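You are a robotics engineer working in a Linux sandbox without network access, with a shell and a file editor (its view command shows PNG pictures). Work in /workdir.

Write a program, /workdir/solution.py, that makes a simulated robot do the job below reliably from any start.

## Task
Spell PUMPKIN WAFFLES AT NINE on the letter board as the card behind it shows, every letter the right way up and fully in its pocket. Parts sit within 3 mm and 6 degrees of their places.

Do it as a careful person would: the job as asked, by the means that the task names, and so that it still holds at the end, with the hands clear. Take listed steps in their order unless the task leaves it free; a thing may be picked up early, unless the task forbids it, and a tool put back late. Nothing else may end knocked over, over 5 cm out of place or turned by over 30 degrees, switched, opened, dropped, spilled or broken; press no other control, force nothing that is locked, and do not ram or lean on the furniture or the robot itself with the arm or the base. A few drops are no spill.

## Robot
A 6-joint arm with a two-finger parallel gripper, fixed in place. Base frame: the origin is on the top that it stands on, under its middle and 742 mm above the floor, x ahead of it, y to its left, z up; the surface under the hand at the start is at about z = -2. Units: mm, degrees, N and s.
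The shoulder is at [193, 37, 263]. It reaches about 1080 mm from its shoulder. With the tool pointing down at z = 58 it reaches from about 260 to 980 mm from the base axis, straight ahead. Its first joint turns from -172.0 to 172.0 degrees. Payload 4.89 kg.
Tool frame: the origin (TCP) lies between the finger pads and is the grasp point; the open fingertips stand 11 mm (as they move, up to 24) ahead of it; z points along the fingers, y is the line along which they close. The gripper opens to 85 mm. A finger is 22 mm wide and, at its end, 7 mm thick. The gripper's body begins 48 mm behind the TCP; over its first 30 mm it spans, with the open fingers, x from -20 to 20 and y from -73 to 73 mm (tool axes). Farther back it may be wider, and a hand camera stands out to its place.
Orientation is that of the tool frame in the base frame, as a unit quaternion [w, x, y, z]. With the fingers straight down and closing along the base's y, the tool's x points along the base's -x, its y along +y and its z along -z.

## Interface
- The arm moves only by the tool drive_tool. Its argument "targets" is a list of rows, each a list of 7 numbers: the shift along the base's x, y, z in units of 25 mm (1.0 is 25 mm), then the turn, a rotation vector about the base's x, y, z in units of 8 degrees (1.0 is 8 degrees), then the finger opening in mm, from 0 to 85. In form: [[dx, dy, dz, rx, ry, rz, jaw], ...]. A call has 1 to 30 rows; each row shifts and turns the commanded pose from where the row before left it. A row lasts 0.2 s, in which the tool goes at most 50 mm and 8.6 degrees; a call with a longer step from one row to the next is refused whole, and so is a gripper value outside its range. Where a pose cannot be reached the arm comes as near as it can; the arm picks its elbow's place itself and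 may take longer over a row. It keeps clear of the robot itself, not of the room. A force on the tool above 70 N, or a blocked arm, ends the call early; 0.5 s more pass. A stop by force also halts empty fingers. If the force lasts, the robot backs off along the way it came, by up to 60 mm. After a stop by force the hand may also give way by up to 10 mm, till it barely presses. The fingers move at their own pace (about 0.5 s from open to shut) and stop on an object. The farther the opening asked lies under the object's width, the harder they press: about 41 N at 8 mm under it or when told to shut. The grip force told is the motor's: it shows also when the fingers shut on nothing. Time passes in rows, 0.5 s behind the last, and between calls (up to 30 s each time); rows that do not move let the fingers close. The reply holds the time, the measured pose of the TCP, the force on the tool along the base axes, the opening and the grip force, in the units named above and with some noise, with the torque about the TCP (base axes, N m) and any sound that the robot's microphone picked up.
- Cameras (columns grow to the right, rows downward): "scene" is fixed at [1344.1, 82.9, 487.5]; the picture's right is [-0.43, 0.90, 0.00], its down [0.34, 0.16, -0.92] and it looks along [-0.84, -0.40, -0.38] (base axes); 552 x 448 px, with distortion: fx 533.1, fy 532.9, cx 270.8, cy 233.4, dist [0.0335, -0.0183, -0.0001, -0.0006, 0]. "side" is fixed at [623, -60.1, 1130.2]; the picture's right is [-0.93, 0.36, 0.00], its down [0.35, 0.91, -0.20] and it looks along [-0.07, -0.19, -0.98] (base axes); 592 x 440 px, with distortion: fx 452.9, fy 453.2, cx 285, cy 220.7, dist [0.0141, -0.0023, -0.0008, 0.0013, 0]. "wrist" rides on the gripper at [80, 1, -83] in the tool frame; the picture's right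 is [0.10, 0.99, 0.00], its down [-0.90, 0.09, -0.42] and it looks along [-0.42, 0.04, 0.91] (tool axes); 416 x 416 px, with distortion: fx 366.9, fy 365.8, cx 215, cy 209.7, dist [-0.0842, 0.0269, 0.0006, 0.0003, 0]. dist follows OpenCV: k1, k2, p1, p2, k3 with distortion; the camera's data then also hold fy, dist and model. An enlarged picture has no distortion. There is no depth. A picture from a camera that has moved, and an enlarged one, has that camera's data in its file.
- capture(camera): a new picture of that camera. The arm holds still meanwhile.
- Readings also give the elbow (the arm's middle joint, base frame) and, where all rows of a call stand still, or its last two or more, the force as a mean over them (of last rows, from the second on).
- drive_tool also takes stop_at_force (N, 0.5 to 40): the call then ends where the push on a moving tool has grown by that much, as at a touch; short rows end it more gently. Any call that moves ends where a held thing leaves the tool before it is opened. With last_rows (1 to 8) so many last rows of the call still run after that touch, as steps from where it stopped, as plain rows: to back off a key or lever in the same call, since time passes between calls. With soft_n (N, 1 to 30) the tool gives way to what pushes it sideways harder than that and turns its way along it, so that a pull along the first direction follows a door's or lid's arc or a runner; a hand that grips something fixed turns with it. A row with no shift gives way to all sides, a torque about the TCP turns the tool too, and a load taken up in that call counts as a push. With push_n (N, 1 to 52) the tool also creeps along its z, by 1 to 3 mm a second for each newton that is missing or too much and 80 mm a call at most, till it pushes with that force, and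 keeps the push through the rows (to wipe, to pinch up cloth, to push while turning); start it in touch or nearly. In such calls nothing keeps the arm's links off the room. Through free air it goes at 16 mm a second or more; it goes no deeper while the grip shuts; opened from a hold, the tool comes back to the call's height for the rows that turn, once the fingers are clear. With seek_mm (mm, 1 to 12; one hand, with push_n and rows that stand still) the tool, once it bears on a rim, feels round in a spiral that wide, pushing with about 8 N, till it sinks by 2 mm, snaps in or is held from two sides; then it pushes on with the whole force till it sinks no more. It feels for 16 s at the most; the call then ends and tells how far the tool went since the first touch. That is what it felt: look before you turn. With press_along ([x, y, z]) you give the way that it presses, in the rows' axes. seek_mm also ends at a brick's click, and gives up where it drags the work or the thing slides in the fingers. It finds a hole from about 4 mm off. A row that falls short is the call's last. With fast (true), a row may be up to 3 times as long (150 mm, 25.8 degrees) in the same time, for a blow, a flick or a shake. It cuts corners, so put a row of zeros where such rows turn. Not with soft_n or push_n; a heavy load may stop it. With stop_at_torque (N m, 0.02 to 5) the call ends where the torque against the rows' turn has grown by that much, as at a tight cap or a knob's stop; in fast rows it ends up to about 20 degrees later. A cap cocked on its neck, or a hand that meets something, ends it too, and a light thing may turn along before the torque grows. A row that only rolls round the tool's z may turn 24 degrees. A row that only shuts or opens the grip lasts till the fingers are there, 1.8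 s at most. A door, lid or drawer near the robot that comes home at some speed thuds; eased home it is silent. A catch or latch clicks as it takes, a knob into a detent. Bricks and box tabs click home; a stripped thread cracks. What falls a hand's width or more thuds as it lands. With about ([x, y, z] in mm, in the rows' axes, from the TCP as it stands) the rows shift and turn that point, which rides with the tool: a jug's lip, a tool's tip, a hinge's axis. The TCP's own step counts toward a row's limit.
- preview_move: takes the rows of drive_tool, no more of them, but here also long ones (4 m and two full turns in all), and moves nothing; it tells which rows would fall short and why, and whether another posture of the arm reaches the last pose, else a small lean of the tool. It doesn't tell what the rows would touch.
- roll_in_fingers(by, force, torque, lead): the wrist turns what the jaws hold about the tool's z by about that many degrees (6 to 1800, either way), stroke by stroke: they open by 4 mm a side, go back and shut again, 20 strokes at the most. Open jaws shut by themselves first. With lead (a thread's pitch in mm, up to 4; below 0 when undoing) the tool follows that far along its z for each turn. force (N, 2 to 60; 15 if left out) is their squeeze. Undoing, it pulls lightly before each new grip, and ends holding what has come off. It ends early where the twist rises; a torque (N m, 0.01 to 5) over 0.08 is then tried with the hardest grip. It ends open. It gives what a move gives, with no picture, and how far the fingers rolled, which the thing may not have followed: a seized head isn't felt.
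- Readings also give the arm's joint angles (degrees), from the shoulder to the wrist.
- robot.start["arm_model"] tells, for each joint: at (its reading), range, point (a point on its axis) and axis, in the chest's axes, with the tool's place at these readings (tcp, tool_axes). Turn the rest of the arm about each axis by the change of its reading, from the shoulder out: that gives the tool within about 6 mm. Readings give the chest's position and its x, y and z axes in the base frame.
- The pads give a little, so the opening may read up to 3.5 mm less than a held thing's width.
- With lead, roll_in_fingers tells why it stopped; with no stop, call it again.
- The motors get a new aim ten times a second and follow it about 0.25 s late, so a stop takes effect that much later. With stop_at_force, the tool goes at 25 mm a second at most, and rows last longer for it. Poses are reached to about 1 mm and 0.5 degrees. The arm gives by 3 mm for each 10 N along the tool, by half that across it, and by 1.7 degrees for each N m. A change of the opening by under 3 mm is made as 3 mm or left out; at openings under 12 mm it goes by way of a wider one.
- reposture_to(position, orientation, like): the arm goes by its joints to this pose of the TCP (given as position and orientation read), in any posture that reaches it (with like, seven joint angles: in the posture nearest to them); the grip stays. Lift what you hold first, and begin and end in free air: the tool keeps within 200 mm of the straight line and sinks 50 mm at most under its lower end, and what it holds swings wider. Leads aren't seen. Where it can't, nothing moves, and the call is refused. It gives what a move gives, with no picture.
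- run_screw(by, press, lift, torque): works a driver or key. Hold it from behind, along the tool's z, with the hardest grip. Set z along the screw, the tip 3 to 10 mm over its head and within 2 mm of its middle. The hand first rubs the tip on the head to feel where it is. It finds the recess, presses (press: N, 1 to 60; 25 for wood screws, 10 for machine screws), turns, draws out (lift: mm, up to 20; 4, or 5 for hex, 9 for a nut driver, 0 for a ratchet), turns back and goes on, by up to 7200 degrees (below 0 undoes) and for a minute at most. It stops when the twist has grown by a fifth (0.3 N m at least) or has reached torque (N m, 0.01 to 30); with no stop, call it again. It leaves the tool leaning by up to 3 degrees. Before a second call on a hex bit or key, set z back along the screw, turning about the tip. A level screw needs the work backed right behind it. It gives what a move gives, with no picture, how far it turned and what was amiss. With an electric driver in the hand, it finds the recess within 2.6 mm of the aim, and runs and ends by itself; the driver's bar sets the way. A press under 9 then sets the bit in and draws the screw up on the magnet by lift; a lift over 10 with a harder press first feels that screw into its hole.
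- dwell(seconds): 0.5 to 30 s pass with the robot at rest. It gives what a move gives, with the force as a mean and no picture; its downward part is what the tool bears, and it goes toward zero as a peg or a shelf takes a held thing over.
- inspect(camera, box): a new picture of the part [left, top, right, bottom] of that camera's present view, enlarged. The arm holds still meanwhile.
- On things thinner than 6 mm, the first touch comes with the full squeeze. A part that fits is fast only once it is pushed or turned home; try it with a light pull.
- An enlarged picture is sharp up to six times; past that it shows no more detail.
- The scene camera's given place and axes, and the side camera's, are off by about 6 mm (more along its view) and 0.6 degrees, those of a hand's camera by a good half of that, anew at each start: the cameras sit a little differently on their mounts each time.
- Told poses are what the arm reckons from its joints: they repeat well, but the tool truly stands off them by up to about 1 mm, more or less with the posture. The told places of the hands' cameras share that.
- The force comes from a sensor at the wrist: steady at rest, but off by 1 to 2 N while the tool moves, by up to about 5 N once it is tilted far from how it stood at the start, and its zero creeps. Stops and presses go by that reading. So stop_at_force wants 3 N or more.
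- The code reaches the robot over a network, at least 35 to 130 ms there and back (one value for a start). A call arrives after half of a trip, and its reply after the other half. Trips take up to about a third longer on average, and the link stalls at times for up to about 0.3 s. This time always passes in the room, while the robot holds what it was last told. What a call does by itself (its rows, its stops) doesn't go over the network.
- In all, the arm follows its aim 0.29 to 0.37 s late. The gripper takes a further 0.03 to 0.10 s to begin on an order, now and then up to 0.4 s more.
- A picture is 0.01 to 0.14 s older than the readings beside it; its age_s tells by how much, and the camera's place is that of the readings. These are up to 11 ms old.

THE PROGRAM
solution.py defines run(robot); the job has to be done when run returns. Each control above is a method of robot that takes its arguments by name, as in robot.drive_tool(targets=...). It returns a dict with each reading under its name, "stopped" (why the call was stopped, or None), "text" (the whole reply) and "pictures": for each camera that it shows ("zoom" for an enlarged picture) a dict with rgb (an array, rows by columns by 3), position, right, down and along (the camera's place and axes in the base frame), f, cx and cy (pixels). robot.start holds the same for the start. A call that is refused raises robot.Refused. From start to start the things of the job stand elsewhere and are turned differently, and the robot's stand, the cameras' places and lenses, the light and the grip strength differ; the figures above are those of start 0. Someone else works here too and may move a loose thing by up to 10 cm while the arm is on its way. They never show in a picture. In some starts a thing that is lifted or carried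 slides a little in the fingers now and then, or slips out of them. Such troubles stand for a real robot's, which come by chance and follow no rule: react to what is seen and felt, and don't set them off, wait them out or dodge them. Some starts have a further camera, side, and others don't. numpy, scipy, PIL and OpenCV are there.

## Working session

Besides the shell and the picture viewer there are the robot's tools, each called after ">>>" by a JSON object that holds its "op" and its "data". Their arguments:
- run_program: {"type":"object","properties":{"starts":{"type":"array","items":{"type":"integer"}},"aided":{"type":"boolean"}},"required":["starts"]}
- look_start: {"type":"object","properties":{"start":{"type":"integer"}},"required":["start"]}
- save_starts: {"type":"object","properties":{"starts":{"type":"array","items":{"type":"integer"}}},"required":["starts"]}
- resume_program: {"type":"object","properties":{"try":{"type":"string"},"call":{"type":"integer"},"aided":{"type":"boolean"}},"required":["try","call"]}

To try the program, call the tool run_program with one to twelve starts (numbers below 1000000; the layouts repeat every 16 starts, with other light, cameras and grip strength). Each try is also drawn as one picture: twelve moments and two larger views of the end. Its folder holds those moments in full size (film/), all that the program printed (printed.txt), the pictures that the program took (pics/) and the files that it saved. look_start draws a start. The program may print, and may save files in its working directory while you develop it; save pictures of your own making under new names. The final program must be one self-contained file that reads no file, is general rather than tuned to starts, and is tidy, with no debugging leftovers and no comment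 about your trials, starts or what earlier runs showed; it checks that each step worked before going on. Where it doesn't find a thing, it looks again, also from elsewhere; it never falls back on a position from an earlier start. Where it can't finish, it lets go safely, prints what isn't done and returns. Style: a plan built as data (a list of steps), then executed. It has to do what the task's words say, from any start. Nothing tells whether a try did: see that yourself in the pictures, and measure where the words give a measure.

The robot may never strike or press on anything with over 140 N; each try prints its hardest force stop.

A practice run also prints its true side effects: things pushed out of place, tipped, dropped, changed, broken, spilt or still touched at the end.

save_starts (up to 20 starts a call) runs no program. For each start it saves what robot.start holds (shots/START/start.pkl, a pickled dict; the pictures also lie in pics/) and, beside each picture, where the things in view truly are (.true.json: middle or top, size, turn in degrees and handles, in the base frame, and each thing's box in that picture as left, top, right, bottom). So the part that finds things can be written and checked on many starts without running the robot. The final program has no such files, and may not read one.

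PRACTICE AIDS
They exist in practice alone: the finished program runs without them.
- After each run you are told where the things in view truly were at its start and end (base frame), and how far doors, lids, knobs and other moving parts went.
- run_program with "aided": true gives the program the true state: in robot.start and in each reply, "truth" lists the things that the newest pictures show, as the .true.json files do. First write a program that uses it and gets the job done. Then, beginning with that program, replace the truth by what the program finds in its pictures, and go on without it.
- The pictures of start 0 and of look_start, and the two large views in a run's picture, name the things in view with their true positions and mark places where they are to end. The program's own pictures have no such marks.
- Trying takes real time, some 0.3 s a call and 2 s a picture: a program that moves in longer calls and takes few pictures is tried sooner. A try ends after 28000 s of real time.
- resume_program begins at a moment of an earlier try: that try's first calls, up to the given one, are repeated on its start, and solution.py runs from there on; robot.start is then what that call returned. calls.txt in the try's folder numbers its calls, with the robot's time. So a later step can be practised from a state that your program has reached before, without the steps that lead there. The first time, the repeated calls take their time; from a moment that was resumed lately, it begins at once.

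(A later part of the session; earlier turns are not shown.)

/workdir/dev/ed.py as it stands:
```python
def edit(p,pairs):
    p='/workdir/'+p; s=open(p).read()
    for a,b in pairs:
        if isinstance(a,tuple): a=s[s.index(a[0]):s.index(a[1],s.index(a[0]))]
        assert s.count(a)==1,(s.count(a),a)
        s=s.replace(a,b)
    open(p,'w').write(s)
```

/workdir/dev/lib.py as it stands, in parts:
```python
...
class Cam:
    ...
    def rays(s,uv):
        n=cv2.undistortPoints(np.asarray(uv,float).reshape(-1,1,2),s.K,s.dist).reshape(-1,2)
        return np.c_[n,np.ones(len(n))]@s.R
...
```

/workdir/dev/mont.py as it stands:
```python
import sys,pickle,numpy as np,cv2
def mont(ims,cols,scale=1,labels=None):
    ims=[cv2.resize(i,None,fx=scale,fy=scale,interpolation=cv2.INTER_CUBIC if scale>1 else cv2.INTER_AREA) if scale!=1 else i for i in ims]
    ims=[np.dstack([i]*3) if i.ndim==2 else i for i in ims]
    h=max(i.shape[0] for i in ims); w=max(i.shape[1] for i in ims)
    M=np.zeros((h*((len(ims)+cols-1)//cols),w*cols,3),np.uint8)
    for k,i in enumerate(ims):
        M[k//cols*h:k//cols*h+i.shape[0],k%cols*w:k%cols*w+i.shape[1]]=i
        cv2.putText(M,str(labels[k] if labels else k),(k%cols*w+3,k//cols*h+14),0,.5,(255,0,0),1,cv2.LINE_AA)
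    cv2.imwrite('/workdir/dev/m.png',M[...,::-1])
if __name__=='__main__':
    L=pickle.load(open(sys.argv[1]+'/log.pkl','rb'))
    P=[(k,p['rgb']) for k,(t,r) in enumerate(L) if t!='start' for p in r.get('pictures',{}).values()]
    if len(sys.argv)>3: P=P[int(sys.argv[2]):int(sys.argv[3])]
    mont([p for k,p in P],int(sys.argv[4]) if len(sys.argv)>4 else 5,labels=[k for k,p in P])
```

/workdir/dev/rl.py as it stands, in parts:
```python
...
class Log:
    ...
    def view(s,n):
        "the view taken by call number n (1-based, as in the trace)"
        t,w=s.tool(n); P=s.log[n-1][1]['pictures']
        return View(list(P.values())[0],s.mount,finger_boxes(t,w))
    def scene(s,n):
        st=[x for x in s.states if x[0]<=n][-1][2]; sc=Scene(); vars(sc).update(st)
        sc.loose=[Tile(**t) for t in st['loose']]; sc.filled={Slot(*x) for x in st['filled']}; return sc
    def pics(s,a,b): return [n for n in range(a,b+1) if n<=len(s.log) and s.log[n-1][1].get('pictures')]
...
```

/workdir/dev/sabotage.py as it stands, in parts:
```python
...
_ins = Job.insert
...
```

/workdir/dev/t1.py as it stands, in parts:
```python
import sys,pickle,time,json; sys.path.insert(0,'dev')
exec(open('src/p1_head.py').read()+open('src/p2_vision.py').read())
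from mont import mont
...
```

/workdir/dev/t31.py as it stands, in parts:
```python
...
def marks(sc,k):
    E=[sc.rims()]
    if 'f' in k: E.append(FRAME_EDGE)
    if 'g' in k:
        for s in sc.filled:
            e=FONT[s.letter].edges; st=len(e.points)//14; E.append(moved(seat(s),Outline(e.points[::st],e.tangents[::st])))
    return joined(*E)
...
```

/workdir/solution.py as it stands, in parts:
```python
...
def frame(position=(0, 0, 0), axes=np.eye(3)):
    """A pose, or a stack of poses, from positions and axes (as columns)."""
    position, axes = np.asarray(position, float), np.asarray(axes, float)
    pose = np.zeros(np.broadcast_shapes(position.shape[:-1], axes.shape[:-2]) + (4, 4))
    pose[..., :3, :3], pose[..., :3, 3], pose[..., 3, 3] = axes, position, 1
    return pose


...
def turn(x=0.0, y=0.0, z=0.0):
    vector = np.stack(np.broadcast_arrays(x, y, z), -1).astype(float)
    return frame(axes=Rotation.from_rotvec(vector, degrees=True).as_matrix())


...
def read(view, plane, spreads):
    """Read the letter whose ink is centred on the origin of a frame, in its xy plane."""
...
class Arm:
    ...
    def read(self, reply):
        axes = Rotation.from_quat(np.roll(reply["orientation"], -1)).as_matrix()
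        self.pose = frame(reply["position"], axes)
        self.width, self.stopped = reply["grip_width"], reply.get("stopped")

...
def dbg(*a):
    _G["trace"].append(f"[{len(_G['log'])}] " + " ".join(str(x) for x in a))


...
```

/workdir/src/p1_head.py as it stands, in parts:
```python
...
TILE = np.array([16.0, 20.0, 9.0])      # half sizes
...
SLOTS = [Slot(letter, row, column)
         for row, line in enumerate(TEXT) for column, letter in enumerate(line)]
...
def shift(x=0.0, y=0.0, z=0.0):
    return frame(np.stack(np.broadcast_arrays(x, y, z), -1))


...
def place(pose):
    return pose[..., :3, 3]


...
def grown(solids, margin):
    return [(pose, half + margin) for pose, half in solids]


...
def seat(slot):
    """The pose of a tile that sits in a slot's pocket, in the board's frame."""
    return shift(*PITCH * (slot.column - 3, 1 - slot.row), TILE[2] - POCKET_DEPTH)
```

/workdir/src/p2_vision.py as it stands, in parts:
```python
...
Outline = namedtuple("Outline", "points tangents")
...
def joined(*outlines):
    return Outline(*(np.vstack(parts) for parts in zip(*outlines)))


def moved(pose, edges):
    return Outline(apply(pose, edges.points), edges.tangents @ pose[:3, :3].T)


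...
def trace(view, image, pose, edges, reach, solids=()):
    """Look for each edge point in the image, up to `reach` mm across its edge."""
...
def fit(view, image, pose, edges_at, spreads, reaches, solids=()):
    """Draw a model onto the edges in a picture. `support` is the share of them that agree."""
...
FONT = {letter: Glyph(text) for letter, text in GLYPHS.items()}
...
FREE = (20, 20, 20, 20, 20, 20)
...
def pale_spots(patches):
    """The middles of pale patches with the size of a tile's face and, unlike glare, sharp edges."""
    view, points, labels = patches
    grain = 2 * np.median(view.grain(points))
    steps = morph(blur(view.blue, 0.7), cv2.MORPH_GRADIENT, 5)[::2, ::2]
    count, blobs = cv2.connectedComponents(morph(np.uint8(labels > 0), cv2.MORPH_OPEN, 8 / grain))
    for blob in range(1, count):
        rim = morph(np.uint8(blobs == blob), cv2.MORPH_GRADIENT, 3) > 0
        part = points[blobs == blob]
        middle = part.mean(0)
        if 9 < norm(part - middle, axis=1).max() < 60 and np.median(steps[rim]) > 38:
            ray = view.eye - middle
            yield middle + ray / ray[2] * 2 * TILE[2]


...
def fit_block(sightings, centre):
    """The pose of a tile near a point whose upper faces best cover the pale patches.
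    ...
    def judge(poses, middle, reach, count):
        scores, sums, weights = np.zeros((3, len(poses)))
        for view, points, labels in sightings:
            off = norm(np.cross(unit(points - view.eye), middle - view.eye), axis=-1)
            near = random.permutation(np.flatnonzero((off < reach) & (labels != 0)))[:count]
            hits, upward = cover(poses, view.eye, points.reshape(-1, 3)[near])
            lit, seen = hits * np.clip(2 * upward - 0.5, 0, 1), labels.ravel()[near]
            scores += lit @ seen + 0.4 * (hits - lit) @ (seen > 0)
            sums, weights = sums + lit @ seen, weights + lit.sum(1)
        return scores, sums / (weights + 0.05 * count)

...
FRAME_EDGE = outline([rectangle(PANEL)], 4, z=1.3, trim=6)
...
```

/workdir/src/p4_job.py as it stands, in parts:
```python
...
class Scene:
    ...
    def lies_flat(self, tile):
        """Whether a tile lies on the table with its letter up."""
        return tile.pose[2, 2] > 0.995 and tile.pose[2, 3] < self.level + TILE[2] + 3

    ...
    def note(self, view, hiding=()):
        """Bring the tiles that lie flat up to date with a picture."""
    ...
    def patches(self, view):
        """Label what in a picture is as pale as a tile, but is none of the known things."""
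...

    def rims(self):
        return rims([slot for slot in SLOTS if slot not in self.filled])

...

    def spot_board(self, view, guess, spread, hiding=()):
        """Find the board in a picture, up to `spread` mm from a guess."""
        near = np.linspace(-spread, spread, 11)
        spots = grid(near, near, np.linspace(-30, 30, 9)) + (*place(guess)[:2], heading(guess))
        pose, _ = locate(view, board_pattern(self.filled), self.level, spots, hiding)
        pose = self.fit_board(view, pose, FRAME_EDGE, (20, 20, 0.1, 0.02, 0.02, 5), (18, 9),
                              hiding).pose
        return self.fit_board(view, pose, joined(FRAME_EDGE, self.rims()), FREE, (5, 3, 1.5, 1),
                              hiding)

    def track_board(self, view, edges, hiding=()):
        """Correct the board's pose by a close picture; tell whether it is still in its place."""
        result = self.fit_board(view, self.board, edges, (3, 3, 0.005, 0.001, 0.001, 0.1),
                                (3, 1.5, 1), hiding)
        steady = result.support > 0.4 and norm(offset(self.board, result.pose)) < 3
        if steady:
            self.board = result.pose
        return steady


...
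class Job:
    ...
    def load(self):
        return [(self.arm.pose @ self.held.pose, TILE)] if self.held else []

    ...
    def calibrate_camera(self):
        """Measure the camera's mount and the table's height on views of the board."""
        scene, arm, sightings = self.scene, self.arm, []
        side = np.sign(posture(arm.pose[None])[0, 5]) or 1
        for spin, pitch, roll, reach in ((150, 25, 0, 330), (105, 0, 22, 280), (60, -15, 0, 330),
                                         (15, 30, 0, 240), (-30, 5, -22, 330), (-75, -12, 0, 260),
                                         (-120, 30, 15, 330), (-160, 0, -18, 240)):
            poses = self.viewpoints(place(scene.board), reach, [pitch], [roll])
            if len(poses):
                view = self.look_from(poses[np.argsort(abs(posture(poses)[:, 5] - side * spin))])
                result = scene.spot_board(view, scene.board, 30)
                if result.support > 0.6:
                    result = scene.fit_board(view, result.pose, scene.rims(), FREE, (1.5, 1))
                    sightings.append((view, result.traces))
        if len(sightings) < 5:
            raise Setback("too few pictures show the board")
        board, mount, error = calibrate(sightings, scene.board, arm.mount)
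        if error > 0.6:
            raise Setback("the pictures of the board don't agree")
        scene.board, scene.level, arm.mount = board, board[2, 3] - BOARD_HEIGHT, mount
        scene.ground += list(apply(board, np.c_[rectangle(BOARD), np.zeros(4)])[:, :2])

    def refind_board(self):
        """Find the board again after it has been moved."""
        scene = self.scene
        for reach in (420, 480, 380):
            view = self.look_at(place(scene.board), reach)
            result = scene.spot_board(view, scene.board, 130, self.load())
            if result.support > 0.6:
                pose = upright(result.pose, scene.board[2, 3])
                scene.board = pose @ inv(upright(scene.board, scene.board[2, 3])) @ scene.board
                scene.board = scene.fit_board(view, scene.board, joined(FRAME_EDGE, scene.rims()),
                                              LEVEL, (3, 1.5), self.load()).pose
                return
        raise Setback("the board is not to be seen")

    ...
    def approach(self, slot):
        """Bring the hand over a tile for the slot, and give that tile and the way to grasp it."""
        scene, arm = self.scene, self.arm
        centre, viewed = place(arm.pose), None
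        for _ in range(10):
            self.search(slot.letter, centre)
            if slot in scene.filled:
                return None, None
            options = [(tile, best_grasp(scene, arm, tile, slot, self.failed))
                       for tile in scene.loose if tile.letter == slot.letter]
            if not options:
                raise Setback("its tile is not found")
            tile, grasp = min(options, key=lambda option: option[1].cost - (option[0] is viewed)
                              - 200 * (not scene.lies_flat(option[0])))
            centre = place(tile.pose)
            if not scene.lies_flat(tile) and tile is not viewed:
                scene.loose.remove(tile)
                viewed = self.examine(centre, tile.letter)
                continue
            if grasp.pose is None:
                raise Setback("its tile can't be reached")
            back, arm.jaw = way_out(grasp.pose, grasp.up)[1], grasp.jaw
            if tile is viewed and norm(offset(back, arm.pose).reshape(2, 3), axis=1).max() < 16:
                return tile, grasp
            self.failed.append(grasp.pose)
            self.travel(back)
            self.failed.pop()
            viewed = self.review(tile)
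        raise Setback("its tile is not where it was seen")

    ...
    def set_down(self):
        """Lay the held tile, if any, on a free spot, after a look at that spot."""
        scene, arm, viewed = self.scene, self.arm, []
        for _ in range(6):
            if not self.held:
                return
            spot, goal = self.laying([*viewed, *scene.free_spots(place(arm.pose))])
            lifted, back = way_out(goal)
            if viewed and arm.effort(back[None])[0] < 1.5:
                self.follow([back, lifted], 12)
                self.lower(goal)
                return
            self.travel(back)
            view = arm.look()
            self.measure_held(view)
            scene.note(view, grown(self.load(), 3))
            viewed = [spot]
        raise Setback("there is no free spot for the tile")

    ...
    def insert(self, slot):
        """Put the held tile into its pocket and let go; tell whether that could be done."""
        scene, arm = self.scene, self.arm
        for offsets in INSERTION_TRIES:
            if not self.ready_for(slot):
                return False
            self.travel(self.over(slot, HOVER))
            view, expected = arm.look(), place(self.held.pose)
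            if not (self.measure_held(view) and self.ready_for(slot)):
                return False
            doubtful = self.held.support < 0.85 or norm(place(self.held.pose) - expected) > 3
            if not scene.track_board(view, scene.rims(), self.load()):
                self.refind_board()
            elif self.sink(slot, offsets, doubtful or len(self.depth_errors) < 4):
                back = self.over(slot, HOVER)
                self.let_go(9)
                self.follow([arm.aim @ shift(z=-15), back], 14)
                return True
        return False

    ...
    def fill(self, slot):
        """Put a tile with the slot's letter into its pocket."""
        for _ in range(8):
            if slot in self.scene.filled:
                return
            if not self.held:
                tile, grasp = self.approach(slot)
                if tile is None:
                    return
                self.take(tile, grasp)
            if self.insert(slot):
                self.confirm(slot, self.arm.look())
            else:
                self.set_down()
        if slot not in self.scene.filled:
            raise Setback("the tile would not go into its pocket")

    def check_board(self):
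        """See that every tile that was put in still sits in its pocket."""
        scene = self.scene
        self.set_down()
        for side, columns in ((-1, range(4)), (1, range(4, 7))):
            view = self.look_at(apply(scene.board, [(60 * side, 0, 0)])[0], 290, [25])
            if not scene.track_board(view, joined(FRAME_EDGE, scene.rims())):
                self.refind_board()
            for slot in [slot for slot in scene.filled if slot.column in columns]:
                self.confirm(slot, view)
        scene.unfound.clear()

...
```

```bash
cd /workdir && cat dev/t31.py dev/ed.py dev/build.py dev/wrap.py dev/sm.py dev/rl.py; ls; ls dev
```

```text
from rl import *
def marks(sc,k):
    E=[sc.rims()]
    if 'f' in k: E.append(FRAME_EDGE)
    if 'g' in k:
        for s in sc.filled:
            e=FONT[s.letter].edges; st=len(e.points)//14; E.append(moved(seat(s),Outline(e.points[::st],e.tangents[::st])))
    return joined(*E)
for run in '18_10 15_13 15_14 15_15 15_19 15_20 15_21 15_23 15_25 15_26'.split():
    L=Log(run); R={k:[] for k in ('r','rf','rg','rfg')}; n1=[x[0] for x in L.states if x[1].startswith('put P')][0]; B=L.scene(n1).board; seen=set()
    for l,l2 in zip(L.trace,L.trace[1:]):
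        m=re.match(r'\[(\d+)\] measure_held (\w+) .* at \[(.*?)\]',l)
        if m and 'track' in l2:
            n=int(m[1]); v=L.view(n); tool,w=L.tool(n); p=np.array(m[3].split(),float); sc=L.scene(n)
            if len(sc.filled) in seen: continue
            seen.add(len(sc.filled))
            for k in R:
                sol=[(B@seat(s)@shift(z=-2.1),TILE+2) for s in sc.filled]+[(tool@shift(*p),TILE+2)]
                r=fit(v,v.grey,B,lambda _:marks(sc,k),(3,3,.005,.001,.001,.1),(3,1.5,1),sol); R[k].append(np.r_[offset(B,r.pose)[:2],r.support,r.traces.tried])
    R={k:np.array(a) for k,a in R.items()}; good=R['r'][:,3]>100
    print(run,'last x r',R['r'][-3:,0],'|',' | '.join('%s %s d %s sup %.2f'%(k,R[k][-3:,0],abs(R[k]-R['r'])[good].max(0)[:2],R[k][:,2].min()) for k in ('rf','rg','rfg')))
def edit(p,pairs):
    p='/workdir/'+p; s=open(p).read()
    for a,b in pairs:
        if isinstance(a,tuple): a=s[s.index(a[0]):s.index(a[1],s.index(a[0]))]
        assert s.count(a)==1,(s.count(a),a)
        s=s.replace(a,b)
    open(p,'w').write(s)
import sys
parts=['p1_head','p2_vision','p3_arm','p4_job']
mode=sys.argv[1] if len(sys.argv)>1 else 'dev'
if mode.endswith('.py'): parts=parts[:3]
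src='\n'.join(open(f'/workdir/src/{p}.py').read().strip('\n')+'\n\n' for p in parts).rstrip('\n')+'\n'
if mode.endswith('.py'): src+='\n\n'+open(mode).read()
if mode in('dev','sab'): src+='\n\n'+open('/workdir/dev/wrap.py').read()
if mode=='sab': src+='\n\nSAB_SLOTS=[3,4,5,7,9,11,13,15]\nSAB_KINDS=%r\n'%(sys.argv[2:] or 'board board row edge front tilt tilt tiltboard'.split())+open('/workdir/dev/sabotage.py').read()
open('/workdir/solution.py','w').write(src)
print(len(src.splitlines()),'lines')
# ---- development wrapper (not part of the final program)
import re, pickle, copy, time, traceback
np.set_printoptions(suppress=True, precision=2, linewidth=200)
_run = run
_G = dict(log=[], job=None, states=[], trace=[])


def dbg(*a):
    _G["trace"].append(f"[{len(_G['log'])}] " + " ".join(str(x) for x in a))


class Recorder:
    def __init__(self, robot):
        self._r = robot
        self.start, self.Refused = robot.start, robot.Refused

    def __getattr__(self, name):
        def call(**kw):
            if len(_G["log"]) > 1300: raise RuntimeError("call cap")
            reply = getattr(self._r, name)(**kw)
            _G["log"].append((name, reply, kw))
            if reply.get("stopped") or "sound" in reply.get("text", "") or "heard" in reply.get("text", ""):
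                dbg("   reply:", re.sub("the force on the tool changed.*", "touch", str(reply.get("stopped"))), {k: v for k, v in reply.items() if "sound" in k or "hear" in k}, "F", reply.get("force"), "w", reply.get("grip_width"), "t", reply.get("clock"))
            return reply
        return call


def _watch(owner, name, after=None):
    inner = getattr(owner, name) if isinstance(owner, type) else owner[name]

    def outer(*a, **k):
        before = copy.deepcopy(a[0].held) if isinstance(a[0], Job) else copy.deepcopy(getattr(a[0], "board", None))
        try:
            r = inner(*a, **k)
        except Setback as e:
            dbg(name, "RAISED", e)
            raise
        if not (name == "best_grasp" and a[4] == [] and a[4] is not _G["job"].failed):
            dbg(name, after(r, before, *a) if after else r)
        return r
    setattr(owner, name, outer) if isinstance(owner, type) else owner.__setitem__(name, outer)


_watch(globals(), "locate", lambda r, b, *a: f"{place(r[0])} {heading(r[0]):.1f} score {r[1]:.2f}")
_watch(globals(), "locate_wall", lambda r, b, *a: f"card at {offset(r[0], upright(a[2], a[1]))[[1, 5]]} score {r[1]:.3f}")
_watch(globals(), "calibrate", lambda r, b, *a: f"n {len(a[0])} level {r[0][2, 3] - BOARD_HEIGHT:.2f} tilt {offset(upright(r[0], 0), r[0])[3:]} mount {offset(np.eye(4), r[1])} err {r[2]:.2f}")
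_watch(globals(), "best_grasp", lambda r, b, *a: f"{a[2].letter} at {place(a[2].pose)} {heading(a[2].pose):.0f} cost {r.cost:.1f} jaw {r.jaw}" + (f" tilt {np.degrees(np.arccos(min(1, -r.pose[2, 2]))):.0f}" if r.pose is not None else ""))
_watch(Scene, "spot_board", lambda r, b, *a: f"support {r.support:.2f} err {r.error:.2f}")
_watch(Scene, "note", lambda r, b, s, *a: "".join(sorted(t.letter or "?" for t in s.loose)))
_watch(globals(), "right_way_up", lambda r, b, v, t: f"flipped {abs(offset(t.pose, r)[5]) > 90}")
_watch(Job, "measure_held", lambda r, b, j, v: f"{r} slid {offset(b.pose, j.held.pose)} at {place(j.held.pose)} " + (lambda t: f"score {t.score:.2f} sup {t.support:.2f}")(fit_tile(v, j.held.letter, j.arm.pose @ j.held.pose, FREE)))
_watch(Scene, "shows_seated", lambda r, b, sc, v, s: (lambda t: f"{r} {s.letter} {t.score:.2f} {offset(sc.board @ seat(s), t.pose)}")(fit_tile(v, s.letter, sc.board @ seat(s), (2,) * 6, (2, 1.2, .7, .7), grown(sc.board_solids() + [(sc.board @ seat(o), TILE) for o in sc.filled - {s}], 1))))
_watch(Scene, "suspects", lambda r, *a: np.array(r).round().tolist())
_watch(globals(), "fit_block", lambda r, b, *a: f"{place(r[0])} up {r[0][2, :3]} heading {heading(r[0]):.0f} fill {r[1]:.2f}")
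_watch(Job, "examine", lambda r, b, j, p, l: f"{p} -> " + (f"{r.letter} {place(r.pose)} up {r.pose[2, :3]} heading {heading(r.pose):.0f} score {r.score:.2f}" if r else "None"))
for _n in ("take", "insert", "set_down", "refind_board"):
    _watch(Job, _n)
_fb = Scene.fit_board


def _fit_board(s, view, guess, edges, spreads, *a, **k):
    r = _fb(s, view, guess, edges, spreads, *a, **k)
    if spreads[0] == 3:
        dbg(f"track support {r.support:.2f} n {r.traces.tried} moved {offset(guess, r.pose)[[0, 1, 2, 5]]}")
    return r


Scene.fit_board = _fit_board
_dr = Job.drive


def _drive(j, poses, **k):
    r = _dr(j, poses, **k)
    if j.held and k and j.scene.board is not None:
        p = offset(j.scene.board, j.arm.pose @ j.held.pose)[:3]
        if abs(p[0]) < 140 and abs(p[1]) < 100:
            dbg("   lowered", np.r_[(p[:2] + PITCH / 2) % PITCH - PITCH / 2, p[2] - 2])
    return r


Job.drive = _drive
_co = carry_out


def carry_out(job, step):
    _G["job"] = job
    dbg("== STEP", step.name, "cpu %.0f" % time.process_time())
    _G["states"].append((len(_G["log"]), step.name, copy.deepcopy(vars(job.scene)), job.arm.mount))
    return _co(job, step)


def run(robot):
    try:
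        _run(Recorder(robot))
    except Exception:
        dbg(traceback.format_exc())
        print(traceback.format_exc()[-600:])
    finally:
        open("trace.txt", "w").write("\n".join(_G["trace"]) + "\n")
        states = [(n, name, dict(s, loose=[vars(t) for t in s["loose"]], filled=[tuple(x) for x in s["filled"]]), m) for n, name, s, m in _G["states"]]
        data = pickle.dumps(dict(start=robot.start, log=_G["log"], states=states))
        for i in range(0, len(data), 30000000):
            open("log%02d.part" % (i // 30000000), "wb").write(data[i:i + 30000000])
"short summary of runs"
import sys,re,glob,numpy as np
np.set_printoptions(suppress=True,precision=2,linewidth=200)
for d in [d for r in sys.argv[1:] for d in sorted(glob.glob('/workdir/runs/%03d_start%s'%(int(r.split('_')[0]),r.split('_')[1] if '_' in r else '*')))]:
    T=open(d+'/trace.txt').read().splitlines(); txt='\n'.join(T)
    vec=lambda pat:np.array([np.array(m.split(),float) for m in re.findall(pat,txt)])
    print('##',d[14:],[l for l in T if ' calibrate n' in l][-1:] ,re.findall(r'locate_wall (.*)',txt))
    low=vec(r'touch.*\n.*lowered \[(.*?)\]'); slid=vec(r'measure_held True slid \[(.*?)\]'); seat=vec(r'shows_seated True \w \S+ \[(.*?)\]')
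    if len(low): print('  contacts',len(low),'rim',(low[:,2]>3.5).sum(),'seated z %.2f+-%.2f'%(low[low[:,2]<3.5,2].mean(),low[low[:,2]<3.5,2].std()),'slid med',np.median(slid,0)[:3],'big',[s for s in slid if abs(s[:3]).max()>2 or abs(s[3:]).max()>2])
    if len(seat): print('  seated',len(seat),'mean',seat.mean(0),'max',abs(seat).max(0),'set_down',txt.count('set_down None'),'notes',txt.count('] note'),'min track',min(map(float,re.findall(r'track support (\S+)',txt))),re.findall(r'cpu \d+',txt)[-1])
    for l in T:
        if re.search(r'RAISED|False|examine|Error|refind|reply: (?!stopped in row \d+: touch)',l) and 'insert False' not in l: print('  ',l[:230])
import sys,pickle,time,json,re; sys.path.insert(0,'/workdir/dev')
exec(''.join(open(f'/workdir/src/{p}.py').read()+'\n' for p in ('p1_head','p2_vision','p3_arm','p4_job')))
from mont import mont
np.set_printoptions(suppress=True,precision=2,linewidth=200)
class Log:
    def __init__(s,run):
        import glob
        run=str(run); s.dir=glob.glob('/workdir/runs/%03d_start%s'%(int(run.split('_')[0]),run.split('_')[1] if '_' in run else '*'))[0]
        d=pickle.loads(b''.join(open(f,'rb').read() for f in sorted(glob.glob(s.dir+'/log*.p*')))); s.log,s.states,s.start=d['log'],d['states'],d['start']
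        s.mount=s.states[-1][3]; s.trace=open(s.dir+'/trace.txt').read().splitlines()
    def tool(s,n):
        for name,r,kw in s.log[:n][::-1]+[(0,s.start,0)]:
            if 'orientation' in r: return frame(r['position'],Rotation.from_quat(np.roll(r['orientation'],-1)).as_matrix()),r['grip_width']
    def view(s,n):
        "the view taken by call number n (1-based, as in the trace)"
        t,w=s.tool(n); P=s.log[n-1][1]['pictures']
        return View(list(P.values())[0],s.mount,finger_boxes(t,w))
    def scene(s,n):
        st=[x for x in s.states if x[0]<=n][-1][2]; sc=Scene(); vars(sc).update(st)
        sc.loose=[Tile(**t) for t in st['loose']]; sc.filled={Slot(*x) for x in st['filled']}; return sc
    def pics(s,a,b): return [n for n in range(a,b+1) if n<=len(s.log) and s.log[n-1][1].get('pictures')]
def big(v,S=3): return cv2.resize(v.rgb.astype(np.uint8),None,fx=S,fy=S,interpolation=cv2.INTER_CUBIC)
def dots(im,px,S=3,c=(255,0,0),r=1):
    for p in px: cv2.circle(im,tuple(((p+.5)*S*16-8).round().astype(int)),r*16,c,-1,cv2.LINE_AA,4)
def boxes(im,v,solids,S=3,c=(0,255,255)):
    for pose,half in solids:
        C=grid((-1,1),(-1,1),(-1,1)); P=((v.project(apply(pose,C*half))+.5)*S).clip(-9000,9000).round().astype(int)
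        for i in range(8):
            for j in range(i):
                if np.abs(C[i]-C[j]).sum()==2: cv2.line(im,tuple(P[i]),tuple(P[j]),c,1,cv2.LINE_AA)
if __name__=='__main__':
    L=Log(sys.argv[1]); ns=L.pics(int(sys.argv[2]),int(sys.argv[3])); mont([list(L.log[n-1][1]['pictures'].values())[0]['rgb'] for n in ns],int(sys.argv[4]) if len(sys.argv)>4 else 5,float(sys.argv[5]) if len(sys.argv)>5 else 1,labels=ns)
def learn(L):
    n1=[x[0] for x in L.states if x[1].startswith('put P')][0]; sc=L.scene(n1); sc.loose=[]; sc.whites=[]
    for n in L.pics(27,n1): sc.note(L.view(n))
    return sc.whites
dev
pics
runs
shots
solution.py
src
src_v1
src_v2
start0
b1.py
b2.py
build.py
c1.py
e1.py
e2.py
ed.py
g1.py
g1b.py
g2.py
glyphs.txt
hook1.py
layouts.pkl
lib.py
m.png
m_scene0.png
m_scene1.png
m_side0.png
m_side1.png
m_wrist0.png
m_wrist1.png
mont.py
q1.py
rl.py
sabotage.py
show.py
sm.py
t1.py
t10.py
t11.py
t12.py
t13.py
t14.py
t15.py
t16.py
t17.py
t18.py
t19.py
t2.py
t20.py
t21.py
t22.py
t23.py
t24.py
t25.py
t26.py
t27.py
t28.py
t29.py
t3.py
t30.py
t31.py
t4.py
t5.py
t6.py
t7.py
t8.py
t9.py
wrap.py
x0.npy
```

```bash
cd /workdir/dev && cp -r ../src ../src_v3 && python3 - <<'E'
from ed import edit
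edit('src/p4_job.py',[
(('    def rims(self):','    def spot_board'),'''    def marks(self):
        """Edges that tell the board's place: the rims of empty pockets, and the seated letters."""
        letters = [moved(seat(slot), thinned(FONT[slot.letter].edges, 14)) for slot in self.filled]
        return joined(rims([slot for slot in SLOTS if slot not in self.filled]), *letters)

    def fit_board(self, view, guess, edges, spreads, reaches, hiding=()):
        under_letters = [(guess @ seat(slot) @ shift(z=-2.1), TILE) for slot in self.filled]
        return fit(view, view.grey, guess, lambda _: edges, spreads, reaches,
                   grown([*under_letters, *hiding], 2))

'''),
('''joined(FRAME_EDGE, self.rims()), FREE, (5, 3, 1.5, 1),''','''joined(FRAME_EDGE, self.marks()), FREE, (5, 3, 1.5, 1),'''),
('''result.pose, scene.rims(), FREE''','''result.pose, scene.marks(), FREE'''),
('''scene.board, joined(FRAME_EDGE, scene.rims()),''','''scene.board, joined(FRAME_EDGE, scene.marks()),'''),
('''    def track_board(self, view, edges, hiding=()):''','''    def track_board(self, view, hiding=()):'''),
('''self.fit_board(view, self.board, edges, (3, 3, 0.005, 0.001, 0.001, 0.1),''','''self.fit_board(view, self.board, self.marks(), (3, 3, 0.005, 0.001, 0.001, 0.1),'''),
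('''scene.track_board(view, scene.rims(), self.load())''','''scene.track_board(view, self.load())'''),
('''scene.track_board(view, joined(FRAME_EDGE, scene.rims()))''','''scene.track_board(view)'''),
])
edit('src/p2_vision.py',[
('''def moved(pose, edges):''','''def thinned(edges, count):
    return Outline(*(part[::len(part) // count] for part in edges))


def moved(pose, edges):'''),
('''        part = points[blobs == blob]
        middle = part.mean(0)
        if 9 < norm(part - middle, axis=1).max() < 60 and np.median(steps[rim]) > 38:
            ray = view.eye - middle
            yield middle + ray / ray[2] * 2 * TILE[2]
''','''        rays = points[blobs == blob] - view.eye
        part = view.eye + rays * (rays[:, 2].max() + 2 * TILE[2]) / rays[:, 2:]
        middle = part.mean(0)
        if 8.5 < norm(part - middle, axis=1).max() < 56 and np.median(steps[rim]) > 38:
            yield middle
'''),
('''sums / (weights + 0.05 * count)''','''sums / (weights + 20)'''),
])
E
grep -n "rims" ../src/*.py; cat sabotage.py; cat t28.py; grep -n "can't be reached" -B12 ../runs/018_start12/trace.txt | cut -c1-220 | head -90
```

```text
../src/p2_vision.py:476:def rims(slots):
../src/p4_job.py:154:        """Edges that tell the board's place: the rims of empty pockets, and the seated letters."""
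../src/p4_job.py:156:        return joined(rims([slot for slot in SLOTS if slot not in self.filled]), *letters)
# ---- practice only: provoke fallen tiles
import os
_ins = Job.insert
_done = set()
def _plan(job):
    rng = np.random.default_rng(int(abs(job.scene.board[0, 3] * 1000)))
    return dict(zip(SAB_SLOTS, rng.permutation(SAB_KINDS))), rng
def _insert(job, slot):
    plan, rng = _plan(job); i = LETTERED.index(slot); sc, arm = job.scene, job.arm
    rng = np.random.default_rng(int(abs(job.scene.board[0, 3] * 1000)) + i)
    if i in plan and i not in _done and fits_pocket(sc, slot, job.held.pose[None])[0]:
        _done.add(i); kind = plan[i]
        if kind == "path":
            way = route(arm.aim, job.over(slot, HOVER), job.hub, job.balls(), sc.obstacles())[:30]
            rows = arm.rows(way); k = rng.integers(1, len(rows))
            for r in rows[k:]: r[6] = 60.0
            arm.read(job.robot.drive_tool(targets=rows[:k + 4])); arm.aim = arm.pose
            dbg("SABOTAGE", kind, slot, place(way[k]))
            job.drive([arm.aim] * 3)
        if kind == "board": p = apply(sc.board, [(rng.uniform(-120, 120), rng.uniform(-90, 10), 70)])[0]; tilt = 0
        if kind == "row": p = apply(sc.board, [(rng.uniform(-114, -50), rng.uniform(50, 85), 70)])[0]; tilt = 0
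        if kind == "edge": p = apply(sc.board, [(rng.choice([-1, 1]) * rng.uniform(148, 162), rng.uniform(-90, 60), 60)])[0]; tilt = 0
        if kind == "front": p = apply(sc.board, [(rng.uniform(-120, 120), rng.uniform(-128, -112), 60)])[0]; tilt = 0
        if kind == "tilt": p = np.r_[sc.free_spots(place(sc.board))[0], sc.level + 75]; tilt = 58
        if kind == "tiltboard": p = apply(sc.board, [(rng.uniform(-100, 100), rng.uniform(-70, 0), 75)])[0]; tilt = 55
        poses = frame(p) @ turn(z=rng.uniform(0, 360, 30)) @ DOWN @ turn(y=tilt * rng.choice([-1, 1]))
        job.head_for(poses[clearance(poses, job.balls(), sc.obstacles()) > 5])
        dbg("SABOTAGE", kind, slot, p)
        jaw = arm.jaw; arm.grip(60); arm.jaw = jaw; job.drive([arm.aim] * 3)
    return _ins(job, slot)
Job.insert = _insert
from rl import *
for run in '16_10 14_11 15_13 15_14 15_15 15_19 15_20 15_21 15_23 15_25 15_26'.split():
    L=Log(run); n1=[x[0] for x in L.states if x[1].startswith('put P')][0]; sc=L.scene(n1); sc.whites=learn(L); T=sc.loose; sc.loose=[]; hit=tot=0; fp=[]; miss=[]
    for n in L.pics(11,n1):
        v=L.view(n); S=sc.suspects(v)
        for t in T:
            P=apply(t.pose,FACE)
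            if v.shows(P,grown(sc.furniture(),3)).all() and v.grain(P[0])<1.45:
                ok=any(norm(s-place(t.pose))<30 for s in S); tot+=1; hit+=ok
                if not ok: miss.append((n,t.letter))
        fp+=[(n,*s[:2].round().astype(int).tolist()) for s in S if all(norm(s-place(t.pose))>45 for t in T)]
    print(run,hit,tot,miss[:6],'fp',len(fp),fp[:4])
```

```bash
cd /workdir/dev && cat ../runs/018_start12/printed.txt | head -30; grep -n "STEP put F in row 2, pocket 4" -A45 ../runs/018_start12/trace.txt | grep -v "\] note" | cut -c1-200 | head -70
```

```text
Setback in 'put P in row 1, pocket 4': the P slipped out of the fingers
Setback in 'put P in row 1, pocket 4': the fingers did not get hold of its tile
Setback in 'put K in row 1, pocket 5': the K slipped out of the fingers
Setback in 'put I in row 1, pocket 6': the I slipped out of the fingers
Setback in 'put W in row 2, pocket 1': the W slipped out of the fingers
Setback in 'put F in row 2, pocket 3': the F slipped out of the fingers
Setback in 'put F in row 2, pocket 4': its tile can't be reached
Setback in 'put F in row 2, pocket 4': its tile can't be reached
Setback in 'put F in row 2, pocket 4': its tile can't be reached
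Setback in 'put L in row 2, pocket 5': the L slipped out of the fingers
Setback in 'put S in row 2, pocket 7': the S slipped out of the fingers
Setback in 'put T in row 3, pocket 2': the T slipped out of the fingers
Setback in 'put I in row 3, pocket 5': its tile is not found
Setback in 'put I in row 3, pocket 5': its tile is not found
Setback in 'put I in row 3, pocket 5': its tile is not found
 1260, in head_for
    if not self.drive(way):
           ~~~~~~~~~~^^^^^
  File "solution.py", line 1838, in _drive
    r = _dr(j, poses, **k)
  File "solution.py", line 1240, in drive
    arrived = arm.drive(poses, **options)
  File "solution.py", line 891, in drive
    self.read(self.robot.drive_tool(targets=self.rows(part), **options))
              ~~~~~~~~~~~~~~~~~~~~~^^^^^^^^^^^^^^^^^^^^^^^^^^^^^^^^^^^^
  File "solution.py", line 1784, in call
    if len(_G["log"]) > 1300: raise RuntimeError("call cap")
                              ^^^^^^^^^^^^^^^^^^^^^^^^^^^^^^
RuntimeError: call cap

848:[847] == STEP put F in row 2, pocket 4 cpu 363
849-[847] best_grasp F at [ 426.98 -245.92    2.46] 170 cost inf jaw 0
850-[847] best_grasp F at [ 426.98 -245.92    2.46] 170 cost inf jaw 0
851-[847] best_grasp F at [ 426.98 -245.92    2.46] 170 cost inf jaw 0
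852-[847] == STEP put L in row 2, pocket 5 cpu 373
853-[847] best_grasp L at [ 359.49 -147.25    2.46] -112 cost 2.1 jaw 56.0 tilt 0
855-[849] best_grasp L at [ 358.41 -146.6     2.46] -112 cost 2.1 jaw 56.0 tilt 0
856-[853] take None
857-[854] SABOTAGE path Slot(letter='L', row=1, column=4) [ 402.88 -182.4    98.89]
859-[858] suspects [[361.0, -155.0, 11.0], [446.0, -242.0, 40.0]]
861-[860] suspects [[361.0, -164.0, 11.0], [438.0, -256.0, 29.0]]
863-[862] suspects [[228.0, -53.0, 11.0], [360.0, -135.0, 11.0], [439.0, -235.0, 34.0]]
865-[864] suspects [[436.0, -242.0, 41.0]]
867-[866] suspects [[342.0, -149.0, 11.0], [400.0, -243.0, 11.0]]
868-[866] fit_block [ 436.98 -242.47   31.76] up [-0.24 -0.09  0.97] heading 170 fill 0.79
869-[866] examine [ 445.63 -241.59   39.78] -> F [ 436.12 -242.55   31.89] up [-0.22 -0.06  0.97] heading 170 score 0.99
871-[868] suspects [[355.0, -151.0, 11.0]]
873-[870] suspects [[370.0, -175.0, 11.0]]
875-[872] suspects [[386.0, -150.0, 11.0]]
877-[874] suspects [[371.0, -141.0, 11.0]]
878-[874] fit_block [ 369.54 -160.51   12.69] up [-0.1   0.99  0.11] heading 45 fill 0.56
879-[874] examine [ 361.43 -154.6    11.46] -> L [ 369.54 -160.51   12.69] up [-0.1  -0.99 -0.11] heading 45 score 0.00
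880-[874] best_grasp L at [ 369.54 -160.51   12.69] 45 cost 40.3 jaw 34.0 tilt 8
882-[876] suspects [[370.0, -140.0, 11.0]]
884-[878] suspects [[363.0, -173.0, 11.0]]
886-[880] suspects [[354.0, -150.0, 11.0]]
888-[882] suspects [[381.0, -157.0, 11.0]]
889-[882] fit_block [ 370.75 -160.19   13.39] up [0.   0.99 0.14] heading 40 fill 0.59
890-[882] examine [ 369.54 -160.51   12.69] -> L [ 370.75 -160.19   13.39] up [ 0.   -0.99 -0.14] heading 40 score 0.00
891-[882] best_grasp L at [ 370.75 -160.19   13.39] 40 cost 40.2 jaw 48.0 tilt 8
892-[884] best_grasp L at [ 370.75 -160.19   13.39] 40 cost 40.1 jaw 48.0 tilt 8
893-[888] take None
--
1152:[1152] == STEP put F in row 2, pocket 4 cpu 437
1153-[1152] best_grasp F at [ 416.71 -226.86    2.46] -172 cost inf jaw 0
1154-[1152] best_grasp F at [ 436.12 -242.55   31.89] 170 cost 2.3 jaw 56.0 tilt 13
1156-[1154] suspects []
1158-[1156] suspects []
1159-[1156] examine [ 436.12 -242.55   31.89] -> None
1160-[1156] best_grasp F at [ 415.23 -225.66    2.46] -172 cost 3.3 jaw 56.0 tilt 0
1162-[1158] best_grasp F at [ 415.16 -225.74    2.46] -172 cost 3.1 jaw 56.0 tilt 0
1163-[1162] take None
1164-[1164] measure_held True slid [-0.07 -0.32 -0.01 -0.    0.97  0.02] at [ 3.66  0.09 22.95] score 0.98 sup 0.93
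1165-[1164] track support 1.00 n 72 moved [-0.29  0.29  0.   -0.1 ]
1166-[1166]    lowered [-0.17  0.13  9.82]
1167-[1167]    lowered [-0.18 -0.22  0.7 ]
1168-[1169] insert True
1169-[1170] shows_seated True F 1.00 [ 0.04 -0.04 -0.23 -0.37  0.61  0.07]
1170-[1170] == STEP put I in row 3, pocket 5 cpu 442
1172-[1172] suspects []
1174-[1174] suspects []
1176-[1176] suspects []
1178-[1178] suspects []
1180-[1180] suspects [[452.0, 13.0, 11.0]]
1182-[1182] suspects []
1184-[1184] suspects [[463.0, -1.0, 11.0]]
1186-[1186] suspects []
1188-[1188] suspects [[436.0, 2.0, 11.0]]
1189-[1188] fit_block [453.93  13.88  12.73] up [0.01 1.   0.03] heading 178 fill 0.54
1190-[1188] examine [451.8   12.55  11.46] -> None
1192-[1190] suspects []
1194-[1192] suspects []
1196-[1194] suspects []
```

```bash
cd /workdir/dev && timeout 550 python3 t28.py
```

```text
16_10 35 35 [] fp 0 []
14_11 52 52 [] fp 0 []
15_13 48 48 [] fp 0 []
15_14 59 59 [] fp 3 [(22, 429, -203), (26, 545, -315), (26, 449, -219)]
15_15 44 47 [(22, 'T'), (41, 'A'), (43, 'I')] fp 3 [(39, 156, 53), (43, 417, -311), (45, 391, -487)]
15_19 60 60 [] fp 0 []
15_20 57 57 [] fp 3 [(26, 334, -482), (26, 373, -409), (26, 305, -358)]
15_21 52 59 [(20, 'A'), (22, 'T'), (26, 'A'), (26, 'T'), (35, 'A'), (45, 'N')] fp 1 [(45, 154, 72)]
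15_23 39 39 [] fp 2 [(37, 504, -8), (45, 215, -3)]
15_25 57 57 [] fp 2 [(26, 441, -307), (26, 392, -255)]
15_26 50 53 [(40, 'T'), (40, 'E'), (44, 'U')] fp 0 []
```

```bash
cd /workdir/dev && python3 - <<'E'
from ed import edit
edit('src/p4_job.py',[
('''            if not scene.lies_flat(tile) and tile is not viewed:''','''            if tile is not viewed and (grasp.pose is None or not scene.lies_flat(tile)):'''),
])
E
cat > t32.py <<'E'
from rl import *
for run in sys.argv[1:]:
    L=Log(run)
    for l,l2 in zip(L.trace,L.trace[1:]):
        m=re.match(r'\[(\d+)\] fit_block .* fill (\S+)',l)
        if m:
            n=int(m[1]); p=np.array(re.match(r'.*?examine \[(.*?)\]',l2)[1].split(),float); sc=L.scene(n)
            if float(m[2])>0.72: continue
            V=[L.view(k) for k in L.pics(n-12,n)[-4:]]
            for v in V: sc.note(v)
            pose,fill=fit_block([sc.patches(v) for v in V],p)
            print(run,n,m[2],'->%.2f'%fill,place(pose),pose[2,:3],l2.split('->')[1][:2],l2[-10:])
E
(timeout 560 python3 t32.py 18_12 18_11 > /tmp/a.txt &  timeout 560 python3 t32.py 18_10 18_16 > /tmp/b.txt; wait); cat /tmp/a.txt /tmp/b.txt
```

```text
18_12 135 0.53 ->0.67 [471.95   0.97   8.42] [-1.    0.07  0.07]  N 6] -> None
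18_12 145 0.57 ->0.79 [470.55  -4.24   6.48] [-0.03  0.98 -0.2 ]  P score 0.00
18_12 153 0.57 ->0.69 [471.32   1.08   8.39] [-0.99  0.09  0.06]  P score 0.95
18_12 174 0.56 ->0.69 [412.8  -37.75  10.09] [-0.99 -0.03 -0.11]  P score 0.98
18_12 182 0.54 ->0.67 [413.27 -37.04   9.36] [-1.   -0.03 -0.07]  N 7] -> None
18_12 192 0.56 ->0.67 [414.95 -34.19   8.1 ] [-0.98 -0.07  0.16]  P score 0.97
18_12 200 0.55 ->0.66 [411.14 -37.96   9.56] [-0.99  0.01 -0.16]  N 3] -> None
18_12 210 0.53 ->0.67 [412.69 -37.94  10.03] [-0.99 -0.02 -0.15]  N 6] -> None
18_12 262 0.56 ->0.69 [413.37 -37.34   8.58] [-0.99 -0.01 -0.14]  P score 0.97
18_12 270 0.57 ->0.70 [411.32 -37.01   8.79] [-0.99  0.04 -0.13]  P score 0.00
18_12 292 0.69 ->0.77 [472.94   0.8    2.25] [-0.09  0.02  1.  ]  P score 0.00
18_12 312 0.56 ->0.65 [475.65  41.26   9.55] [-1.   -0.03 -0.03]  P score 0.97
18_12 400 0.59 ->0.69 [511.82  -9.88   8.17] [-1.    0.05 -0.03]  I score 0.89
18_12 408 0.55 ->0.69 [511.13  -8.77   8.18] [-0.99  0.06  0.08]  N 1] -> None
18_12 418 0.55 ->0.66 [510.51 -12.42   8.39] [-0.98  0.08 -0.17]  N 6] -> None
18_12 470 0.59 ->0.74 [511.83  -6.69   9.38] [-0.98  0.04  0.18]  I score 0.00
18_12 478 0.61 ->0.72 [510.43  -9.68   9.04] [-1.    0.09 -0.  ]  I score 0.00
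18_12 499 0.58 ->0.73 [516.43  40.55   8.58] [-0.99  0.07  0.1 ]  I score 0.00
18_12 520 0.59 ->0.74 [494.03  17.72   8.96] [-1.    0.03 -0.04]  I score 0.00
18_12 543 0.72 ->0.82 [473.08  -0.72   1.37] [-0.01  0.05  1.  ]  I score 0.00
18_12 564 0.51 ->0.64 [454.33  22.86  12.21] [-0.13  0.98  0.13]  N 6] -> None
18_12 574 0.54 ->0.66 [452.42  19.44  11.77] [ 0.03  1.   -0.04]  N 6] -> None
18_12 620 0.50 ->0.65 [452.46  18.49  13.68] [-0.06  1.    0.08]  N 6] -> None
18_12 634 0.00 ->0.00 [ 689.94 -259.06  -22.57] [-0.15 -0.03  0.99]  N 6] -> None
18_12 726 0.67 ->0.81 [ 387.3  -188.65    8.54] [-1.   -0.02  0.03]  W score 0.94
18_12 734 0.65 ->0.78 [ 386.8  -188.22    8.79] [-1.   -0.01  0.03]  W score 0.95
18_12 754 0.51 ->0.64 [442.1   12.59  13.9 ] [-0.98 -0.12  0.14]  N 6] -> None
18_12 764 0.66 ->0.76 [429.11   0.5    8.42] [-1.    0.09 -0.03]  W score 0.93
18_12 772 0.60 ->0.69 [429.66   2.6    8.59] [-1.   -0.02  0.03]  W score 0.95
18_12 794 0.72 ->0.78 [436.74   8.03  43.47] [-0.04 -0.08  1.  ]  W score 0.99
18_12 874 0.56 ->0.67 [ 368.64 -158.14   12.55] [-0.03  1.   -0.02]  L score 0.00
18_12 882 0.59 ->0.76 [ 370.5  -160.39   12.63] [-0.02  0.99  0.16]  L score 0.00
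18_12 902 0.55 ->0.66 [452.39  14.09  13.27] [-0.05  1.    0.01]  I score 0.96
18_12 981 0.57 ->0.73 [ 602.73 -520.38   11.92] [-0.01  1.   -0.  ]  S score 0.96
18_12 1041 0.64 ->0.73 [ 432.63 -362.67    1.29] [ 0.   -0.07  1.  ]  T score 0.00
18_12 1049 0.62 ->0.72 [ 432.43 -362.94    0.74] [-0.06 -0.04  1.  ]  T score 0.00
18_12 1069 0.66 ->0.84 [ 518.73 -514.74    8.34] [-0.99  0.03  0.1 ]  T score 0.97
18_12 1119 0.49 ->0.65 [454.88  13.26  12.59] [-0.04  1.   -0.03]  N 9] -> None
18_12 1188 0.54 ->0.66 [452.12   9.92  13.66] [-0.07  0.98  0.16]  N 6] -> None
18_12 1247 0.56 ->0.69 [452.65  15.77  13.01] [-0.06  0.99 -0.1 ]  I score 0.00
18_12 1255 0.52 ->0.65 [454.09  12.67  12.55] [-0.03  1.    0.03]  N 1] -> None
18_12 1265 0.56 ->0.74 [454.49  17.05  13.84] [-0.01  0.99  0.16]  I score 0.00
18_12 1273 0.54 ->0.65 [454.51  14.57  13.04] [0.01 1.   0.03]  N 5] -> None
18_12 1283 0.53 ->0.68 [453.18  13.49  12.83] [ 0.    1.   -0.02]  N 6] -> None
18_11 141 0.66 ->0.80 [ 370.84 -207.57   12.72] [-1.    0.02  0.08]  K score 0.94
18_11 149 0.66 ->0.81 [ 370.73 -208.61   12.17] [-0.99  0.04  0.11]  K score 0.94
18_11 305 0.56 ->0.70 [450.49  39.86  17.02] [0.   1.   0.06]  F score 1.00
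18_11 587 0.56 ->0.75 [ 412.97 -378.97   16.19] [ 0.    1.   -0.09]  T score 0.99
18_11 749 0.00 ->0.00 [ 451.52 -154.94   25.89] [0.1  0.05 0.99]  N 5] -> None
18_11 841 0.00 ->0.00 [ 452.97 -149.42   26.58] [-0.16  0.11  0.98]  N  ] -> None
18_10 179 0.64 ->0.82 [ 384.91 -256.88   15.29] [0.03 1.   0.02]  K score 0.00
18_10 226 0.72 ->0.86 [ 593.68 -216.51   11.45] [-1.   -0.01 -0.  ]  I score 0.92
18_10 254 0.71 ->0.88 [ 568.41 -259.67   11.4 ] [-1.    0.02 -0.07]  I score 0.96
18_10 262 0.71 ->0.87 [ 568.86 -261.02   11.49] [-1.   -0.01 -0.01]  I score 0.90
18_10 534 0.71 ->0.95 [490.41   2.23  67.35] [0.1  0.03 0.99]  L score 0.97
18_10 562 0.67 ->0.81 [416.03 230.08  11.49] [-1.   -0.   -0.03]  L score 0.98
18_10 621 0.72 ->0.87 [ 579.1  -131.9    59.07] [ 0.6  -0.25  0.75]  S score 0.00
18_10 649 0.70 ->0.85 [ 746.54 -203.14   11.83] [-1.    0.04  0.04]  S score 0.97
18_10 737 0.69 ->0.81 [ 365.01 -235.3    11.5 ] [-1.    0.02 -0.04]  T score 0.99
18_16 140 0.65 ->0.79 [ 403.04 -127.26   13.07] [-0.99 -0.08 -0.07]  P score 0.96
18_16 281 0.65 ->0.80 [ 433.22 -129.46   12.55] [-1.   -0.   -0.01]  W score 0.99
18_16 429 0.60 ->0.75 [ 523.56 -137.66   16.84] [-0.04  1.   -0.02]  L score 0.96
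```

```bash
cd /workdir/dev && python3 - <<'E'
from ed import edit
edit('dev/sabotage.py',[
('''        if kind == "path":''','''        if kind == "moveboard":
            c = frame(place(sc.board)); d = rng.uniform(-1, 1, 2); d = d / norm(d) * rng.uniform(20, 90)
            sc.board = shift(*d) @ c @ turn(z=rng.uniform(-12, 12)) @ inv(c) @ sc.board
            dbg("SABOTAGE", kind, slot, d)
            return _ins(job, slot)
        if kind == "path":'''),
])
edit('src/p4_job.py',[('''        for _ in range(8):
            if slot in self.scene.filled:''','''        for _ in range(6):
            if slot in self.scene.filled:''')])
E
cd .. && python3 dev/build.py sab moveboard path board tilt edge moveboard moveboard front && python3 -c "import ast;ast.parse(open('solution.py').read())"
```

```text
1914 lines
```

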